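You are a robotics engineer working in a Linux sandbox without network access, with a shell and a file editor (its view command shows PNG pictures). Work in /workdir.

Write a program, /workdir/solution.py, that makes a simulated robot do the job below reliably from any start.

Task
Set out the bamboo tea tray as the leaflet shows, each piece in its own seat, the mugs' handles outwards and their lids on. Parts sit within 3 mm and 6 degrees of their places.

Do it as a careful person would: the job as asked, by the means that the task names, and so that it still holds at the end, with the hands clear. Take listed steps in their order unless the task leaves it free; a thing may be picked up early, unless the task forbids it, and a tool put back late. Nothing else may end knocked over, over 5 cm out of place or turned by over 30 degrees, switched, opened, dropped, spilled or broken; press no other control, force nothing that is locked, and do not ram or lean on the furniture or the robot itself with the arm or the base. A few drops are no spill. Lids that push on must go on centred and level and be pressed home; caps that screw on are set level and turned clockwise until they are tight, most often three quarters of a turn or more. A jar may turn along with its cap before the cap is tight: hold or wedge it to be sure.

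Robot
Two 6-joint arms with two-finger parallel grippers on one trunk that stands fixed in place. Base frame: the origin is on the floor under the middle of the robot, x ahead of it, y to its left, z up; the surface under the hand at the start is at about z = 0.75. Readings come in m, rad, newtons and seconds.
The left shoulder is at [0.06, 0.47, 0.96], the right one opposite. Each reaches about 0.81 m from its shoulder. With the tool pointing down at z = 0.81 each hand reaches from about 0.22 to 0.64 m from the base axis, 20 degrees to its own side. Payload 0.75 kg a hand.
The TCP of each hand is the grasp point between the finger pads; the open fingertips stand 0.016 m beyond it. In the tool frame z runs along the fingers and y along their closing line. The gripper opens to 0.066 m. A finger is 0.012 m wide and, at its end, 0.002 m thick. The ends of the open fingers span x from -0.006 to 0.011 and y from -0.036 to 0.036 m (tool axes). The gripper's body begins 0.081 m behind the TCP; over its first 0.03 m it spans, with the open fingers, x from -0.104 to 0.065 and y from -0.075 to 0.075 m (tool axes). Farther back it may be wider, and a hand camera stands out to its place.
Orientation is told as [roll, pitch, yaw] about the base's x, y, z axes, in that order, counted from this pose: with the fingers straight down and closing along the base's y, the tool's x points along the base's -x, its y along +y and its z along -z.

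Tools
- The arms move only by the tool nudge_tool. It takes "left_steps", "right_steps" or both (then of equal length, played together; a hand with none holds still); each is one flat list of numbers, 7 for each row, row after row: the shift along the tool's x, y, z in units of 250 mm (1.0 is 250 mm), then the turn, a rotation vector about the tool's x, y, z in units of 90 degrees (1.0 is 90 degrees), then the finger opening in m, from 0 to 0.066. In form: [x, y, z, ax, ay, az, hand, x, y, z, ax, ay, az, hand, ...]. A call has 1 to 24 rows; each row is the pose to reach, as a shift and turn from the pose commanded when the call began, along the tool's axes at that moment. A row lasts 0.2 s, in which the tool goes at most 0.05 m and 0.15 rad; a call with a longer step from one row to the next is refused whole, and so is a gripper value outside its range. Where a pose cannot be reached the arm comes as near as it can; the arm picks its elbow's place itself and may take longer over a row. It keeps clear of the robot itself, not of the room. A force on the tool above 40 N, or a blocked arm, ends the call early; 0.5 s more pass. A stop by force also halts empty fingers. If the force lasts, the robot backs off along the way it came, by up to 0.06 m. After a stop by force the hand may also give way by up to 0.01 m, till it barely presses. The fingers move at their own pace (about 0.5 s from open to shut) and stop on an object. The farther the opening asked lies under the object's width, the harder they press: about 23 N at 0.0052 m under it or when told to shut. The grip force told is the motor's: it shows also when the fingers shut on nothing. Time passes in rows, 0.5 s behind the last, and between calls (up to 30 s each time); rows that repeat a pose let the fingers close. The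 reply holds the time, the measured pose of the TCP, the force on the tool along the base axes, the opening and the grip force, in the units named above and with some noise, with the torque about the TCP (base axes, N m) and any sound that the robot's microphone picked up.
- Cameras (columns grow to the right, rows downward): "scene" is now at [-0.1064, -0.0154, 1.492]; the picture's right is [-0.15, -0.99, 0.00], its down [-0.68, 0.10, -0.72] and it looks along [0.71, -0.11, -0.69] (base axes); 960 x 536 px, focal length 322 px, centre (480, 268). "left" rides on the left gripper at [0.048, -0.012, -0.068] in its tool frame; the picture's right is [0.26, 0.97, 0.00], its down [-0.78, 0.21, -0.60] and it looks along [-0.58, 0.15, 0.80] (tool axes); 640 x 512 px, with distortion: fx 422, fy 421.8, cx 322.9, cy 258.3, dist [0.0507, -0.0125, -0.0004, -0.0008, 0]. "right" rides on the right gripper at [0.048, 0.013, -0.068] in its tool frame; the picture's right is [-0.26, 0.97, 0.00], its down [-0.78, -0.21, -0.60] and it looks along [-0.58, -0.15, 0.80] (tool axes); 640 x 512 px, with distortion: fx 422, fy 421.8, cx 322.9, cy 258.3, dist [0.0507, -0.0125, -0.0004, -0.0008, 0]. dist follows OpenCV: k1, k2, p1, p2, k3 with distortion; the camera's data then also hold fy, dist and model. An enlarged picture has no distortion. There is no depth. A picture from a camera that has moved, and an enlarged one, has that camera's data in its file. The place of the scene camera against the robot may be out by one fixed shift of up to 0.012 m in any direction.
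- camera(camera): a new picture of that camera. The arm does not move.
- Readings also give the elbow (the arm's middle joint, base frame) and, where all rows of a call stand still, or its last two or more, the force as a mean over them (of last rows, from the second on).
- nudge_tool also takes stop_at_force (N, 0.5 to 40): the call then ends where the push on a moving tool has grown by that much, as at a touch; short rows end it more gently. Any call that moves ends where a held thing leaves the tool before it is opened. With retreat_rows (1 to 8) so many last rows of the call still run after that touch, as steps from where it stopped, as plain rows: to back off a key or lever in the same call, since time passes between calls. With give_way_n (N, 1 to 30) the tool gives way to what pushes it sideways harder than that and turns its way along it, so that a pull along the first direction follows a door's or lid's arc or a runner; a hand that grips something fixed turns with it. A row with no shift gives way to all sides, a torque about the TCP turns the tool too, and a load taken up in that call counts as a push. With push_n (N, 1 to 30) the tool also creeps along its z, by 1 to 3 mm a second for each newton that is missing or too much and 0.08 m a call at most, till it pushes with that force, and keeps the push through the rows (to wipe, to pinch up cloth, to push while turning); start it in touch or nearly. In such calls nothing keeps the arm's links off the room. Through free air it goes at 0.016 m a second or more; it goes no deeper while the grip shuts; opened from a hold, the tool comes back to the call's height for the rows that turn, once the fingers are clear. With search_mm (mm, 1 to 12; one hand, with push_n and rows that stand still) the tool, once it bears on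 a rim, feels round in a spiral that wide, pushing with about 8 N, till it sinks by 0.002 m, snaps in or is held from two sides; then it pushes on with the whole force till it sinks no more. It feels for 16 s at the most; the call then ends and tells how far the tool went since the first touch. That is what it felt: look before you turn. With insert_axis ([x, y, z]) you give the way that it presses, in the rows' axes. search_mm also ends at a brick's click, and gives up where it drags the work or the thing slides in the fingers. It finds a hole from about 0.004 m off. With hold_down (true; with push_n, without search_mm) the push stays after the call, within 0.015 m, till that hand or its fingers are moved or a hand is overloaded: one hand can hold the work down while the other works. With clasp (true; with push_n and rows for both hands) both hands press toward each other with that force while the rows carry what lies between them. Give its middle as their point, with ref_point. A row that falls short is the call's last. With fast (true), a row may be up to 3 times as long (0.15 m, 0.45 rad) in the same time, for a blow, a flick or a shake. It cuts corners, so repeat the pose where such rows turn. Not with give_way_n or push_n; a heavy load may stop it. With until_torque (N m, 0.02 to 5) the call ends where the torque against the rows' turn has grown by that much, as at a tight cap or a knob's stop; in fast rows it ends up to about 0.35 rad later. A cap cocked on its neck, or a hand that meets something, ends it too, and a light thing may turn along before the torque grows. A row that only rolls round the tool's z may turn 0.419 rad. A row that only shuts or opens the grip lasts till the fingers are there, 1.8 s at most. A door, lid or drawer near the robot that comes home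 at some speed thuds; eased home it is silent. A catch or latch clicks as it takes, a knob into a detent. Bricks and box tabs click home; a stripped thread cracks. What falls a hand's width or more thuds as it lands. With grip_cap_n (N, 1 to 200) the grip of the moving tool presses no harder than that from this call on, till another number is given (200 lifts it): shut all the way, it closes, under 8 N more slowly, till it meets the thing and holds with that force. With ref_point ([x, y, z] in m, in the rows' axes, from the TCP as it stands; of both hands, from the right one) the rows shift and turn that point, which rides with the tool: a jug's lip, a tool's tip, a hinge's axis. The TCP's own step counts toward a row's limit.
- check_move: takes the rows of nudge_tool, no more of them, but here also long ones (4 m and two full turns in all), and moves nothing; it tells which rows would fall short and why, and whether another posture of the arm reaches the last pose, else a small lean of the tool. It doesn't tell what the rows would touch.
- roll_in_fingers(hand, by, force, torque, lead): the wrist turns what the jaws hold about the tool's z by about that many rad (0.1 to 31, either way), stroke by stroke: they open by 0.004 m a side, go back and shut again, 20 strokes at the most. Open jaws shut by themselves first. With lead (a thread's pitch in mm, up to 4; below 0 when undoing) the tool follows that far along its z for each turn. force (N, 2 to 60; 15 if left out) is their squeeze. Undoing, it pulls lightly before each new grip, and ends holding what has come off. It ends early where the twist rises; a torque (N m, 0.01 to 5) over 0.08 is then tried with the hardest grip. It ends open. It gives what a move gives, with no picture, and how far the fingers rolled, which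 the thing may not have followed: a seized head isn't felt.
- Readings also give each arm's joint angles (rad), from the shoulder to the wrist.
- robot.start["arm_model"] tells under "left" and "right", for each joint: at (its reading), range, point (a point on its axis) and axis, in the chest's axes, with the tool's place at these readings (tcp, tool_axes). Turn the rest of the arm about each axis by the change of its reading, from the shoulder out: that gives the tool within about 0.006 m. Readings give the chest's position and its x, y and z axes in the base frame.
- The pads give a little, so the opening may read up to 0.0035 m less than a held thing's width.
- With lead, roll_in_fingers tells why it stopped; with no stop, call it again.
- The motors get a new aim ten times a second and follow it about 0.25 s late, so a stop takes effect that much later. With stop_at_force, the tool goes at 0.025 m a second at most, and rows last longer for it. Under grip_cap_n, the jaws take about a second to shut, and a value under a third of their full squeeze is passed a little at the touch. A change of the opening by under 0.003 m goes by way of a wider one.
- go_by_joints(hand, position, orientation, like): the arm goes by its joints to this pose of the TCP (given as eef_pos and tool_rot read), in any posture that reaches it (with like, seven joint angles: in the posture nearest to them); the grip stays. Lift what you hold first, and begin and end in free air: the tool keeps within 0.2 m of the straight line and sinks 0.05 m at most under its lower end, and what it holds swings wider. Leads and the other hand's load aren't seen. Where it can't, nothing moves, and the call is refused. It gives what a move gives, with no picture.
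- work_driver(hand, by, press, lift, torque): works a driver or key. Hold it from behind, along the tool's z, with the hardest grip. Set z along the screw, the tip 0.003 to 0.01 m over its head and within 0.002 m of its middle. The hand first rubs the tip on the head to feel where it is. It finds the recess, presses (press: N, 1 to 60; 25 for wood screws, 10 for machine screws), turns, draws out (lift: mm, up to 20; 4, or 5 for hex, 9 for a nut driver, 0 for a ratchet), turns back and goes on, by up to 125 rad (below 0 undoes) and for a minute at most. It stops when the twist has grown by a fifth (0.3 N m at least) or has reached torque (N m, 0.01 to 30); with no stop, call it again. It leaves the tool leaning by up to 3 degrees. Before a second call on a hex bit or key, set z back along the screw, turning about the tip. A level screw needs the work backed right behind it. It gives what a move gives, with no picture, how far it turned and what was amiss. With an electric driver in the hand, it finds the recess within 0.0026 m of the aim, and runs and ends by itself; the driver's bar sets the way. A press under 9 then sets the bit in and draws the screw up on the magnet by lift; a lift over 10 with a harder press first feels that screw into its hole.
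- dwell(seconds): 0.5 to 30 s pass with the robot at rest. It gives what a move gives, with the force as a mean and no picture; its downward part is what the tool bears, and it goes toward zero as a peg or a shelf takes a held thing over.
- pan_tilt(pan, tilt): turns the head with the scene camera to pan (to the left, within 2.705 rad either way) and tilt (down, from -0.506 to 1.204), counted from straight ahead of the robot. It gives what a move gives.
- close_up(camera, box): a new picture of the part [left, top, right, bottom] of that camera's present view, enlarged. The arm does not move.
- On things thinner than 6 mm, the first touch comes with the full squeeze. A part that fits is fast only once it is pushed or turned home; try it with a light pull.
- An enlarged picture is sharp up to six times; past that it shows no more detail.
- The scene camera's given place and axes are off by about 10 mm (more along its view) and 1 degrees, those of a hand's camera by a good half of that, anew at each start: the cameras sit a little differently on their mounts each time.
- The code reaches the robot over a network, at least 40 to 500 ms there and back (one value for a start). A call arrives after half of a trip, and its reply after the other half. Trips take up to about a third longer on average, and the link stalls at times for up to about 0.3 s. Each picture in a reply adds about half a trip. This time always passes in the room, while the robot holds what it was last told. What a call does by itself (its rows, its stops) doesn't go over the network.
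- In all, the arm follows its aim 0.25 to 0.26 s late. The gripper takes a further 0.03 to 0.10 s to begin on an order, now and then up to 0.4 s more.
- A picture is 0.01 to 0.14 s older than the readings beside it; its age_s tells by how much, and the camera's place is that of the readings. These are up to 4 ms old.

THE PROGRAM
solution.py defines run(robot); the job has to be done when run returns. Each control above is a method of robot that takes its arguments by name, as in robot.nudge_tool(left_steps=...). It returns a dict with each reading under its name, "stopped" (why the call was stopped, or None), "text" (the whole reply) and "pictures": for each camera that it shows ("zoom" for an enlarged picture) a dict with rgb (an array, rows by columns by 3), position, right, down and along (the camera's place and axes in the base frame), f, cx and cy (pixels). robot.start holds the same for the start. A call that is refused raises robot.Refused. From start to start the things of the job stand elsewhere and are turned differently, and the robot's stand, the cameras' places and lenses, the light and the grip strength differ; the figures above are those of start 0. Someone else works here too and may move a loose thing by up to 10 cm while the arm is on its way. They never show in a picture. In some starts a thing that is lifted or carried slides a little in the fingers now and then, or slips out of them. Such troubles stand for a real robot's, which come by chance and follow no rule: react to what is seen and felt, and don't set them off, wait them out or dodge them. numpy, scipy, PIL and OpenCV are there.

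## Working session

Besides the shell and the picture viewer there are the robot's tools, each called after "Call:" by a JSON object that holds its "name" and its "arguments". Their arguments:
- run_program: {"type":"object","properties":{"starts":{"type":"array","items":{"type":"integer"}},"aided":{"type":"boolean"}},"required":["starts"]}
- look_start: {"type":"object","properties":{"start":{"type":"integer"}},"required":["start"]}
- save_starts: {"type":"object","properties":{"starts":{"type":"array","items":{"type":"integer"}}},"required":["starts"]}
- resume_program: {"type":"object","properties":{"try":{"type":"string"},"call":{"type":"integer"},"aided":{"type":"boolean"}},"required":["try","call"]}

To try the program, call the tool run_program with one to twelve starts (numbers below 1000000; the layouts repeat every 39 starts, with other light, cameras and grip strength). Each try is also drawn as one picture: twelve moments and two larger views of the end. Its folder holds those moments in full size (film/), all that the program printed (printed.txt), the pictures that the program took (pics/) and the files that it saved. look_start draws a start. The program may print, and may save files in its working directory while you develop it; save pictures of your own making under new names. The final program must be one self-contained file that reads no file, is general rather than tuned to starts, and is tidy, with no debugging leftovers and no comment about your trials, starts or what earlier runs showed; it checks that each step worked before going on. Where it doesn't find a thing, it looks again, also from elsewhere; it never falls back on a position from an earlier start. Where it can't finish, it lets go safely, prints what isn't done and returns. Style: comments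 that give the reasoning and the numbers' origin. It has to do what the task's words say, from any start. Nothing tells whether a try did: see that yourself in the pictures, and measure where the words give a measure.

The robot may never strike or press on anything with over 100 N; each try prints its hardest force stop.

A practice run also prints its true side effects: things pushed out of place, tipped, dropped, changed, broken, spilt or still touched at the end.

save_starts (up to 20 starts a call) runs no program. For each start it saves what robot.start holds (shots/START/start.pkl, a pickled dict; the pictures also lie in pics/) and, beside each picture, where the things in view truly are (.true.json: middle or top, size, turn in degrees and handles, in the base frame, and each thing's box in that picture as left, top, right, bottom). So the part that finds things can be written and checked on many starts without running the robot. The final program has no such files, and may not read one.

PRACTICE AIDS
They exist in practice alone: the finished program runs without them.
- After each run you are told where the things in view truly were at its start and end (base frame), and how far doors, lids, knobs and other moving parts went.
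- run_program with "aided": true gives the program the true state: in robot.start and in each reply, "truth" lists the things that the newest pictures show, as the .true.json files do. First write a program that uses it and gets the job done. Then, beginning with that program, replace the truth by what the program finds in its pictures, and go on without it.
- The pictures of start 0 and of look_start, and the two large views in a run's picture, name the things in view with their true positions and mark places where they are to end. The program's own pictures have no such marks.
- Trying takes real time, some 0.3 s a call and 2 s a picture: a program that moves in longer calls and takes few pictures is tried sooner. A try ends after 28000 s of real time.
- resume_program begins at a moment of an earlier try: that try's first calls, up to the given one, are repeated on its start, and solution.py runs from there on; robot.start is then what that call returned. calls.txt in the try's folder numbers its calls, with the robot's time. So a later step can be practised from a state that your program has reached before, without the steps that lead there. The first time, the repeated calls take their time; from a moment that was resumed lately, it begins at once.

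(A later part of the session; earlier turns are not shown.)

```bash
cd /workdir; ls -la . src exp runs; wc -l src/*
```

```text
.:
total 52
drwxr-xr-x 10 agent agent 4096 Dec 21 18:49 .
drwxr-xr-x 22 root  root  4096 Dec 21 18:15 ..
drwx------  3 agent agent 4096 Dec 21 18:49 .config
drwxr-xr-x  2 agent agent 4096 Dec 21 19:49 exp
drwxr-xr-x  2 agent agent 4096 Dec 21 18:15 pics
drwxr-xr-x 20 agent agent 4096 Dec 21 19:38 runs
drwxr-xr-x 22 agent agent 4096 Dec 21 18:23 shots
-rw-r--r--  1 agent agent 4217 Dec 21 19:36 solution.py
drwxr-xr-x  2 agent agent 4096 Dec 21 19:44 src
drwxr-xr-x  3 agent agent 4096 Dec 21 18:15 start0
drwxr-xr-x  2 agent agent 4096 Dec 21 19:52 tmp

exp:
total 68
drwxr-xr-x  2 agent agent 4096 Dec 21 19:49 .
drwxr-xr-x 10 agent agent 4096 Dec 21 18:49 ..
-rw-r--r--  1 agent agent 3661 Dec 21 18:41 ba.py
-rw-r--r--  1 agent agent 3396 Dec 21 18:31 base0.py
-rw-r--r--  1 agent agent  756 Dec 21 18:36 crop.py
-rw-r--r--  1 agent agent 2197 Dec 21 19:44 dev.py
-rw-r--r--  1 agent agent 1752 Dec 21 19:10 fit_arm.py
-rw-r--r--  1 agent agent 2513 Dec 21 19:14 fit_finger.py
-rw-r--r--  1 agent agent 2855 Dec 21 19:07 fit_pieces.py
-rw-r--r--  1 agent agent 2395 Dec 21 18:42 fit_tray.py
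-rw-r--r--  1 agent agent  532 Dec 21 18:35 mont.py
-rw-r--r--  1 agent agent 1321 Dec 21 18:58 pcrop.py
-rw-r--r--  1 agent agent  346 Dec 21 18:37 rect.py
-rw-r--r--  1 agent agent 4752 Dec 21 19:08 shapes0.py
-rw-r--r--  1 agent agent 3195 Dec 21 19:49 t_colour.py
-rw-r--r--  1 agent agent 2220 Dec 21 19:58 t_search.py

runs:
total 80
drwxr-xr-x 20 agent agent 4096 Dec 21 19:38 .
drwxr-xr-x 10 agent agent 4096 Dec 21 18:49 ..
drwxr-xr-x  4 agent agent 4096 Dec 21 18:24 002_start0
drwxr-xr-x  4 agent agent 4096 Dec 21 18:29 003_start2
drwxr-xr-x  4 agent agent 4096 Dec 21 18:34 004_start18
drwxr-xr-x  4 agent agent 4096 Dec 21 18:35 004_start2
drwxr-xr-x  4 agent agent 4096 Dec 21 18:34 004_start9
drwxr-xr-x  4 agent agent 4096 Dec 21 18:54 005_start15
drwxr-xr-x  4 agent agent 4096 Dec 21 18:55 005_start2
drwxr-xr-x  4 agent agent 4096 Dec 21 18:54 005_start3
drwxr-xr-x  4 agent agent 4096 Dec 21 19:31 006_start1
drwxr-xr-x  4 agent agent 4096 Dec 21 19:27 006_start2
drwxr-xr-x  4 agent agent 4096 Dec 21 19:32 006_start4
drwxr-xr-x  4 agent agent 4096 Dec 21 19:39 007_start0
drwxr-xr-x  4 agent agent 4096 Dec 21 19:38 007_start11
drwxr-xr-x  4 agent agent 4096 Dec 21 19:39 007_start14
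drwxr-xr-x  4 agent agent 4096 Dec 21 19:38 007_start17
drwxr-xr-x  4 agent agent 4096 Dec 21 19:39 007_start18
drwxr-xr-x  4 agent agent 4096 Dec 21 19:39 007_start5
drwxr-xr-x  4 agent agent 4096 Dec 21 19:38 007_start9

src:
total 88
drwxr-xr-x  2 agent agent  4096 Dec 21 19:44 .
drwxr-xr-x 10 agent agent  4096 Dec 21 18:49 ..
-rw-r--r--  1 agent agent  2654 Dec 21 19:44 a_geom.py
-rw-r--r--  1 agent agent  7493 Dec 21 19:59 c_mesh.py
-rw-r--r--  1 agent agent 11453 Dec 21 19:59 c_things.py
-rw-r--r--  1 agent agent 18053 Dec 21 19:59 d_view.py
-rw-r--r--  1 agent agent  3720 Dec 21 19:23 e_kin.py
-rw-r--r--  1 agent agent  7915 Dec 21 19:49 f_belief.py
-rw-r--r--  1 agent agent 12232 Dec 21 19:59 g_search.py
-rw-r--r--  1 agent agent  8429 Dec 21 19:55 h_scene.py
  104 src/a_geom.py
  161 src/c_mesh.py
  242 src/c_things.py
  339 src/d_view.py
   80 src/e_kin.py
  192 src/f_belief.py
  212 src/g_search.py
  165 src/h_scene.py
 1495 total
```

```bash
cd /workdir; cat src/a_geom.py src/c_mesh.py
```

```text
import functools
import itertools

import cv2
import numpy as np
from scipy.spatial import Delaunay
from scipy.spatial.transform import Rotation

MM = 0.001
DEG = np.pi / 180
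X, Y, Z = np.eye(3)
TABLE_Z = 0.75
SIDES = ("left", "right")


# --------------------------------------------------------------------------
# Rigid motions.  A pose is a 4x4 matrix; a twist is (turn, shift) in the base
# frame, so that a point p moves by turn x p + shift.
# --------------------------------------------------------------------------

def turn(vector):
    return cv2.Rodrigues(np.asarray(vector, float))[0]


def turn_vector(rot):
    return Rotation.from_matrix(rot).as_rotvec()


def turn_angle(a, b):
    """The angle between the orientations of two poses."""
    return float(np.arccos(np.clip((np.sum(a[:3, :3] * b[:3, :3]) - 1) / 2, -1, 1)))


def pose_of(rot=None, pos=None):
    pose = np.eye(4)
    if rot is not None:
        pose[:3, :3] = rot
    if pos is not None:
        pose[:3, 3] = pos
    return pose


def inv(pose):
    out = np.zeros_like(pose)
    out[..., :3, :3] = np.swapaxes(pose[..., :3, :3], -1, -2)
    out[..., :3, 3] = -np.einsum("...ij,...j->...i", out[..., :3, :3], pose[..., :3, 3])
    out[..., 3, 3] = 1
    return out


def apply(pose, points):
    return points @ pose[:3, :3].T + pose[:3, 3]


def shifted(pose, shift):
    out = pose.copy()
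    out[..., :3, 3] += shift
    return out


def small_pose(six):
    """The pose of a turn (first three numbers) and a shift (last three)."""
    return pose_of(turn(six[:3]), six[3:])


def six_of(pose):
    return np.concatenate([turn_vector(pose[:3, :3]), pose[:3, 3]])


def between(a, b, part):
    """The pose at that part of the straight way from a to b."""
    rot = a[:3, :3] @ turn(part * turn_vector(a[:3, :3].T @ b[:3, :3]))
    return pose_of(rot, a[:3, 3] + part * (b[:3, 3] - a[:3, 3]))


def skew(v):
    return np.array([[0, -v[2], v[1]], [v[2], 0, -v[0]], [-v[1], v[0], 0]])


def twist_map(pose):
    """Maps a small turn and shift along a pose's own axes to a base twist."""
    rot = pose[:3, :3]
    out = np.zeros((6, 6))
    out[:3, :3] = out[3:, 3:] = rot
    out[3:, :3] = skew(pose[:3, 3]) @ rot
    return out


def unit(v):
    return v / (np.linalg.norm(v, axis=-1, keepdims=True) + 1e-12)


def wrapped(angle):
    return (angle + np.pi) % (2 * np.pi) - np.pi


def upright_turn(axis):
    """The least turn that brings an axis onto the vertical."""
    cross = np.cross(axis, Z)
    if np.linalg.norm(cross) < 1e-6:
        return np.eye(3) if axis[2] > 0 else turn(np.pi * X)
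    return turn(unit(cross) * np.arccos(np.clip(axis[2], -1, 1)))


# --------------------------------------------------------------------------
# Surfaces.  A patch is (corners, colour): a flat convex polygon in mm whose
# corners run counter-clockwise as seen from outside.
# --------------------------------------------------------------------------

def circle(x, y, radius, count=36):
    a = np.arange(count) * 2 * np.pi / count
    return np.column_stack([x + radius * np.cos(a), y + radius * np.sin(a)])


def oblong(x, y, size_x, size_y, corner=0.0):
    """A rectangle about (x, y), with rounded corners if asked."""
    points = []
    for k, (sx, sy) in enumerate([(1, 1), (-1, 1), (-1, -1), (1, -1)]):
        middle = np.array([x + sx * (size_x / 2 - corner), y + sy * (size_y / 2 - corner)])
        for a in (k + np.linspace(0, 1, 5 if corner else 1)) * np.pi / 2:
            points.append(middle + corner * np.array([np.cos(a), np.sin(a)]))
    return np.array(points)


def at_height(outline, z):
    return np.column_stack([outline, np.full(len(outline), float(z))])


def lofted(rings, colour, capped=True):
    """The skin over a row of rings with equally many corners, lowest first."""
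    patches = []
    for k, (low, high) in enumerate(zip(rings, rings[1:])):
        paint = colour[k] if isinstance(colour, list) else colour
        for i in range(len(low)):
            j = (i + 1) % len(low)
            patches.append((np.array([low[i], low[j], high[j], high[i]]), paint))
    if capped:
        ends = (colour[0], colour[-1]) if isinstance(colour, list) else (colour, colour)
        patches += [(rings[0][::-1], ends[0]), (rings[-1], ends[1])]
    return patches


def block(low, high, colour):
    low, high = np.array(low, float), np.array(high, float)
    outline = oblong(*(low + high)[:2] / 2, *(high - low)[:2])
    return lofted([at_height(outline, low[2]), at_height(outline, high[2])], colour)


def turned(profile, colour, count=36):
    """A solid of revolution; the (radius, z) profile runs from the foot over the top."""
    return lofted([at_height(circle(0, 0, r, count), z) for r, z in profile], colour)


def encloses(outline, points):
    contour = outline.astype(np.float32)
    return np.array([cv2.pointPolygonTest(contour, (float(x), float(y)), False) > 0
                     for x, y in points])


def subdivided(outline, step):
    ends = np.roll(outline, -1, axis=0)
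    return np.vstack([np.linspace(a, b, int(np.linalg.norm(b - a) / step) + 1, endpoint=False)
                      for a, b in zip(outline, ends)])


def flat_face(outline, holes, z, colour):
    """A level face with holes.  Rims are cut finely enough to be Delaunay edges."""
    points = np.vstack([outline] + holes)
    triangles = points[Delaunay(points).simplices]
    middles = triangles.mean(axis=1)
    keep = encloses(outline, middles)
    for hole in holes:
        keep &= ~encloses(hole, middles)
    return [(at_height(t, z), colour) for t in triangles[keep]]


def slab(outline, low, high, colour, pockets=(), step=20.0):
    """A plate with pockets, each an (outline, height of the floor)."""
    outline = subdivided(outline, step)
    pockets = [(subdivided(rim, step), floor) for rim, floor in pockets]
    patches = lofted([at_height(outline, low), at_height(outline, high)], colour, False)
    patches += flat_face(outline, [rim for rim, _ in pockets], high, colour)
    patches += [(corners[::-1], colour) for corners, _ in flat_face(outline, [], low, colour)]
    for rim, floor in pockets:
        # Less light reaches into a pocket, and the less the deeper it is.
        dim = np.exp(-0.15 - 0.02 * (high - floor))
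        paint = tuple(dim * c for c in colour)
        patches += lofted([at_height(rim, high), at_height(rim, floor)], paint, False)
        patches += flat_face(rim, [], floor, paint)
    return patches


def tube(path, radius, colour, count=14):
    """A round bar along a path in the x-z plane."""
    path = np.array(path, float)
    rings = []
    for (x, z), (tx, tz) in zip(path, unit(np.gradient(path, axis=0))):
        across = circle(0, 0, radius, count)
        rings.append([x, 0, z] + across[:, :1] * [tz, 0, -tx] + across[:, 1:] * Y)
    return lofted(rings, colour)


def moved(patches, rot=np.eye(3), shift=(0, 0, 0)):
    order = 1 if np.linalg.det(rot) > 0 else -1
    return [((corners @ rot.T + shift)[::order], colour) for corners, colour in patches]


class Mesh:
    """Triangles in metres, with the edges at which a picture can show a step."""

    CREASE = np.cos(50 * DEG)

    def __init__(self, patches, valleys=False):
        corners, colours = [], []
        for polygon, colour in patches:
            for k in range(1, len(polygon) - 1):
                corners.append([polygon[0], polygon[k], polygon[k + 1]])
                colours.append(colour)
        corners = np.array(corners, float)
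        normals = np.cross(corners[:, 1] - corners[:, 0], corners[:, 2] - corners[:, 0])
        areas = np.linalg.norm(normals, axis=1) / 2
        solid = areas > 1e-6
        self.areas = areas[solid] * MM ** 2
        self.normals = unit(normals[solid])
        self.colours = np.array(colours, float)[solid]
        points, index = np.unique(corners[solid].reshape(-1, 3).round(4) + 0.0, axis=0,
                                  return_inverse=True)
        self.points = points * MM
        self.triangles = index.reshape(-1, 3)
        self.bounds = np.array(list(itertools.product(*zip(self.points.min(axis=0),
                                                           self.points.max(axis=0)))))
        self.middle = self.bounds.mean(axis=0)
        self.radius = np.linalg.norm(self.points - self.middle, axis=1).max()
        sides = {}
        for face, (a, b, c) in enumerate(self.triangles.tolist()):
            for pair in ((a, b), (b, c), (c, a)):
                sides.setdefault((min(pair), max(pair)), []).append(face)
        shared = [(pair, faces) for pair, faces in sides.items() if len(faces) == 2]
        edges = np.array([pair for pair, _ in shared])
        faces = np.array([faces for _, faces in shared])
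        bend = np.sum(self.normals[faces[:, 0]] * self.normals[faces[:, 1]], axis=1)
        repaint = np.any(self.colours[faces[:, 0]] != self.colours[faces[:, 1]], axis=1)
        # Valleys mostly lie in the dark of a hollow, so they are left out unless asked for.
        middles = self.points[self.triangles[faces]].mean(axis=2)
        ridge = np.sum(self.normals[faces[:, 0]] * (middles[:, 1] - middles[:, 0]), axis=1) < 0
        keep = (bend < 0.9999) & (ridge | valleys)
        self.edges, self.edge_faces = edges[keep], faces[keep]
        self.creased = ((bend < self.CREASE) | repaint)[keep]

    def surface_points(self, spacing):
        """Points spread over the surface about that far apart."""
        rng = np.random.default_rng(0)
        count = int(6 * self.areas.sum() / spacing ** 2) + 50
        corners = self.points[self.triangles[rng.choice(len(self.areas), count,
                                                        p=self.areas / self.areas.sum())]]
        points = np.vstack([self.points,
                            np.einsum("nk,nkj->nj", rng.dirichlet([1, 1, 1], count), corners)])
        return points[np.unique(np.round(points / spacing), axis=0, return_index=True)[1]]


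class Body:
    """A mesh at a pose.  A veil is known only roughly: it hides things but has no edges."""

    def __init__(self, mesh, pose, veil=False):
        self.mesh, self.pose, self.veil = mesh, pose, veil
```

```bash
cd /workdir; cat src/c_things.py
```

```text
# --------------------------------------------------------------------------
# The things of the job.  Sizes are in mm and were measured by fitting these
# models to enlarged camera pictures; colours are those of a lit, level face.
# Each frame has its origin in the middle of the foot and z up.
# --------------------------------------------------------------------------

COUNTER = (64, 56, 42)
BAMBOO = (128, 103, 60)
FELT = (74, 100, 114)
WOOD = (98, 54, 33)
CHINA = (170, 166, 155)
STEEL = (115, 113, 108)
FOIL = (46, 83, 137)
RED, YELLOW, GREEN = (135, 46, 40), (169, 130, 36), (53, 106, 58)
BLACK = (22, 22, 21)

TRAY_TOP, BLOCK_TOP, MAT_TOP = 16, 40, 8
STICK_HOLES = [(95, 108), (95, 146), (45, 108), (45, 146)]
MILK_POCKETS = [(90, -128), (32, -128)]
MUG_POCKETS = [(-62, 96), (-62, -96)]
ORGANISER_POCKET = (75, -3)
SPOON_GROOVES = (24, -24)
DIVIDER_GROOVES = (25, -25)
RACK_HOLES = [(-114.5, y) for y in (75, 25, -25, -75)]
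DIVIDER_SLOTS = [(-34.5, 90), (-34.5, 40)]


def dimmed(colour):
    return tuple(0.8 * c for c in colour)


def box(low, high):
    """A solid for the distance checks: (is round, middle, half sizes)."""
    low, high = np.array(low) * MM, np.array(high) * MM
    return False, (low + high) / 2, (high - low) / 2


def ring(inner, outer, low, high, x=0, y=0):
    """An upright tube; its half sizes are half the wall, the wall's radius and half the height."""
    inner = inner or -outer
    return (True, np.array([x, y, (low + high) / 2]) * MM,
            np.array([outer - inner, outer + inner, high - low]) * MM / 2)


class Kind:
    """What the things of one sort share.

    spins: how many turns about its z leave it alike (0 for a round thing).
    rests: the axes of its own that can point up when it lies loose.
    twins: turns that leave it so nearly alike that each has to be tried on a picture.
    """

    def __init__(self, name, patches, solids, colours, spins=1, rests=(Z,), mass=0.02, twins=()):
        self.name, self.solids, self.colours = name, solids, colours
        self.spins, self.rests, self.mass = spins, [unit(np.array(r, float)) for r in rests], mass
        self.mesh = Mesh(patches, valleys=name == "lid")
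        self.skin = self.mesh.surface_points(max(5 * MM, self.mesh.radius / 7))
        self.girth = np.median(np.ptp(self.mesh.bounds, axis=0))
        self.is_board = self.girth > 0.2
        # The share of its edges that a picture usually confirms; hollows show fewer.
        self.usual = 0.65 if self.is_board or name == "organiser" else 0.85
        self.plain = 0.25 if name == "divider" else 0.5  # edge-on, a divider shows little colour
        self.twins = [pose_of(turn(angle * DEG * Z)) for angle in twins]

    def likes(self, count=24):
        """The turns in its own frame that leave it alike."""
        angles = np.linspace(0, 2 * np.pi, self.spins or count, endpoint=False)
        return np.array([pose_of(turn(a * Z)) for a in angles])

    def apart(self, a, b):
        """The angle between two orientations, leaving out the turns that change nothing."""
        if self.spins == 0:
            return float(np.arccos(np.clip(a[:3, 2] @ b[:3, 2], -1, 1)))
        return min(turn_angle(a[:3, :3] @ like[:3, :3], b) for like in self.likes())


def tray_kind():
    groove = np.array([(-114, -8.3), (-32, -8.3), (-32, -15.2), (14, -15.2),
                       (14, 15.2), (-32, 15.2), (-32, 8.3), (-114, 8.3)])
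    pockets = ([(circle(x, y, 34), 4) for x, y in MUG_POCKETS]
               + [(circle(x, y, 16.4, 28), 4) for x, y in MILK_POCKETS]
               + [(groove + [0, y], 11) for y in SPOON_GROOVES]
               + [(oblong(*ORGANISER_POCKET, 44, 156), 6)])
    patches = slab(oblong(0, 0, 240, 340, 12), 0, TRAY_TOP, BAMBOO, pockets, 19.3)
    patches += slab(oblong(70, 127, 84, 70, 4), TRAY_TOP, BLOCK_TOP, BAMBOO,
                    [(circle(x, y, 6.8, 20), TRAY_TOP + 1) for x, y in STICK_HOLES], 19.3)
    return Kind("tray", patches, [box((-120, -170, 0), (120, 170, TRAY_TOP)),
                                  box((28, 92, 0), (112, 162, BLOCK_TOP))], [BAMBOO])


def left_mat_kind():
    patches = slab(oblong(0, 0, 340, 234.5, 10), 0, MAT_TOP, FELT, step=500)
    solids = [box((-170, -117, 0), (170, 117, MAT_TOP))]
    for x, length in ((123, 28), (24.5, 20), (-37.5, 28), (-136, 20)):  # rests for the spoons
        patches += slab(oblong(x, 0, length, 23, 1), MAT_TOP, 14, FELT, step=500)
        solids.append(box((x - length / 2, -11.5, 0), (x + length / 2, 11.5, 14)))
    return Kind("left mat", patches, solids, [FELT])


def right_mat_kind():
    patches = slab(oblong(0, 0, 310, 234.5, 10), 0, MAT_TOP, FELT, step=500)
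    patches += slab(oblong(-114.5, 0, 30, 180, 5), MAT_TOP, 32, FELT,
                    [(circle(x, y, 6.8, 20), MAT_TOP + 1) for x, y in RACK_HOLES], 19.3)
    solids = [box((-155, -117, 0), (155, 117, MAT_TOP)), box((-130, -90, 0), (-99, 90, 32))]
    for x, y in DIVIDER_SLOTS:
        patches += slab(oblong(x, y, 46, 14.5, 2), MAT_TOP, 22, FELT,
                        [(oblong(x, y, 35, 5), MAT_TOP + 1)], 9.3)
        solids.append(box((x - 23, y - 7.5, 0), (x + 23, y + 7.5, 22)))
    return Kind("right mat", patches, solids, [FELT])


def stick_kind(name, colour):
    profile = [(4.7, 0), (6, 3), (6, 82), (4.7, 85)]
    return Kind(name, turned(profile, colour, 20), [ring(0, 6, 0, 85)], [colour], 0, (Z, X), 0.005)


def organiser_kind():
    side = [(15, -73)]
    for y in sorted(DIVIDER_GROOVES):
        side += [(15, y - 2.5), (17.5, y - 2.5), (17.5, y + 2.5), (15, y + 2.5)]
    side = np.array(side + [(15, 73)])
    patches = slab(oblong(0, 0, 42, 154), 0, 40, WOOD, [(np.vstack([side, -side]), 4)], 7.3)
    solids = [box((15, -77, 0), (21, 77, 40)), box((-21, -77, 0), (-15, 77, 40)),
              box((-21, 73, 0), (21, 77, 40)), box((-21, -77, 0), (21, -73, 40)),
              box((-21, -77, 0), (21, 77, 4))]
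    return Kind("organiser", patches, solids, [WOOD], 2, (Z, X, -Z), 0.08)


def cuboid_kind(name, size, colour, rests):
    low, high = (-size[0] / 2, -size[1] / 2, 0), (size[0] / 2, size[1] / 2, size[2])
    return Kind(name, block(low, high, colour), [box(low, high)], [colour], 2, rests)


def milk_kind():
    profile = [(13.8, 0), (14.7, 1), (17.4, 25.2), (19.5, 25.2), (19.5, 26)]
    return Kind("milk", turned(profile, [CHINA, CHINA, FOIL, FOIL], 28),
                [ring(0, 15.5, 0, 13), ring(0, 17, 13, 25), ring(0, 19.5, 24.5, 26)],
                [FOIL, CHINA], 0, (Z, (0.98, 0, 0.19), -Z), 0.015)


def mug_kind():
    bend = np.linspace(0, np.pi / 2, 5)
    handle = ([(31, 21.3)] + [(45.4 + 16.6 * np.sin(a), 41 - 16.6 * np.cos(a)) for a in bend]
              + [(50 + 12 * np.cos(a), 58.3 + 12 * np.sin(a)) for a in bend] + [(32, 70.3)])
    profile = [(28.3, 0), (31.9, 3.6), (34, 85), (30, 85), (28, 5)]
    patches = turned(profile, [CHINA] * 3 + [dimmed(CHINA)]) + tube(handle, 4.9, CHINA)
    solids = [ring(29.7, 33.8, 55, 85), ring(28.5, 33, 0, 55), ring(0, 31, 0, 5),
              box((33, -5, 18), (67, 5, 75))]
    return Kind("mug", patches, solids, [CHINA], 1, (Z, Y, -Z), 0.22, range(20, 360, 20))


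def spoon_kind():
    def rim(scale, z):
        return at_height(circle(0, 0, scale, 28) * [20, 12.9] + [42, 0], z)

    def section(x, half, top):
        return np.array([(x, -half, top - 3), (x, half, top - 3), (x, half, top), (x, -half, top)])

    shine = (150, 148, 140)
    patches = lofted([rim(0.3, 0), rim(0.75, 2.6), rim(1, 6.4)], shine)
    patches += lofted([section(-61.5, 4.1, 3), section(-56, 5, 3.3), section(6.7, 2.6, 11.3),
                       section(23, 2.7, 7.3)], shine)
    solids = [box((22, -12, 1), (62, 12, 6.4)), box((-25, -3.3, 5), (22, 3.3, 11)),
              box((-62, -5, 0), (-25, 5, 7))]
    return Kind("spoon", patches, solids, [CHINA], 1, (Z, -Z))


def infuser_kind():
    profile = [(21.8, 0), (24, 2.3), (28, 52), (33, 52), (33, 54.5), (28, 54.5), (28, 64),
               (24.5, 64), (21, 3)]
    patches = turned(profile, [dimmed(STEEL)] * 3 + [STEEL] * 4 + [dimmed(STEEL)])
    solids = [ring(24.5, 28, 30, 64), ring(22, 26, 0, 30), ring(0, 24, 0, 3), ring(26, 33, 52, 54.5)]
    return Kind("infuser", patches, solids, [CHINA], 0, (Z, (0.985, 0, 0.17), -Z), 0.05)


def lid_kind():
    profile = [(23, 0), (23, 5), (30, 5), (30, 10.1), (28.7, 11.4), (8, 11.4), (8, 26), (6, 28)]
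    return Kind("lid", turned(profile, WOOD), [ring(0, 23, 0, 5), ring(0, 30, 5, 11.4),
                                               ring(0, 8, 11, 28)],
                [WOOD], 0, (Z, (0.6, 0, -0.8)), 0.025)


KINDS = {kind.name: kind for kind in (
    tray_kind(), left_mat_kind(), right_mat_kind(), organiser_kind(), milk_kind(), mug_kind(),
    spoon_kind(), infuser_kind(), lid_kind(),
    stick_kind("sugar stick", CHINA), stick_kind("coffee stick", WOOD),
    cuboid_kind("divider", (34, 4, 52), BAMBOO, (Y,)),
    cuboid_kind("red carton", (27, 43, 64), RED, (Z, X, Y)),
    cuboid_kind("yellow carton", (27, 43, 64), YELLOW, (Z, X, Y)),
    cuboid_kind("green carton", (27, 43, 64), GREEN, (Z, X, Y)))}


def distances(solids, points):
    """From each point to the nearest of some solids; negative inside."""
    nearest = np.full(len(points), np.inf)
    for is_round, middle, half in solids:
        local = points - middle
        if is_round:
            over = np.column_stack([np.abs(np.hypot(local[:, 0], local[:, 1]) - half[1]) - half[0],
                                    np.abs(local[:, 2]) - half[2]])
        else:
            over = np.abs(local) - half
        outside = np.linalg.norm(np.maximum(over, 0), axis=1)
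        nearest = np.minimum(nearest, outside + np.minimum(over.max(axis=1), 0))
    return nearest


# --------------------------------------------------------------------------
# The hand, in mm along the tool's axes, fitted to its outline in the pictures.
# --------------------------------------------------------------------------

# Sections of a finger: z, its span in x, and its inner and outer face counted
# from half the opening.  The inner face slopes by 6 degrees, so the tips grip.
FINGER = [(-47, -25.4, 24.6, 7.0, 26.6), (-30, -18.8, 17.7, 4.9, 23.1),
          (-10, -11.3, 14.0, 2.7, 14.0), (17.2, -1.2, 8.7, 0.0, 1.6)]
FINGER_ROOT = ((-28, 7, -66), (33, 28, -46))
PAD = np.array([3.7, 0, 14]) * MM  # where the tips bear on what they hold
WIDE_OPEN = 66 * MM
HAND_BLOCKS = [((-26, -77, -100), (22, 77, -66)),  # rail
               ((-42, -35, -140), (30, 35, -93)),  # motor
               ((-108, -23, -136), (-40, 23, -92)),  # unused camera housing
               ((-36, -36, -235), (36, 36, -140))]  # wrist
CAMERA_BLOCK = ((22, -2, -92), (68, 28, -64))  # on the right hand; mirrored on the left


def finger_patches():
    return lofted([np.array([(a, inner, z), (b, inner, z), (b, outer, z), (a, outer, z)])
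                   for z, a, b, inner, outer in FINGER], BLACK)


def both_fingers(patches, opening):
    return [patch for sign in (1, -1) for patch in
            moved(patches, np.diag([1, sign, 1]), (0, sign * opening / 2 / MM, 0))]


def hand_patches(side):
    camera = moved(block(*CAMERA_BLOCK, BLACK), np.diag([1, 1 if side == "right" else -1, 1]))
    return [patch for low, high in HAND_BLOCKS for patch in block(low, high, BLACK)] + camera


HANDS = {side: Mesh(hand_patches(side)) for side in SIDES}
LIMB = Mesh(block((-42, -42, -40), (42, 42, 340), BLACK))  # upper arm or forearm, from its joint on
```

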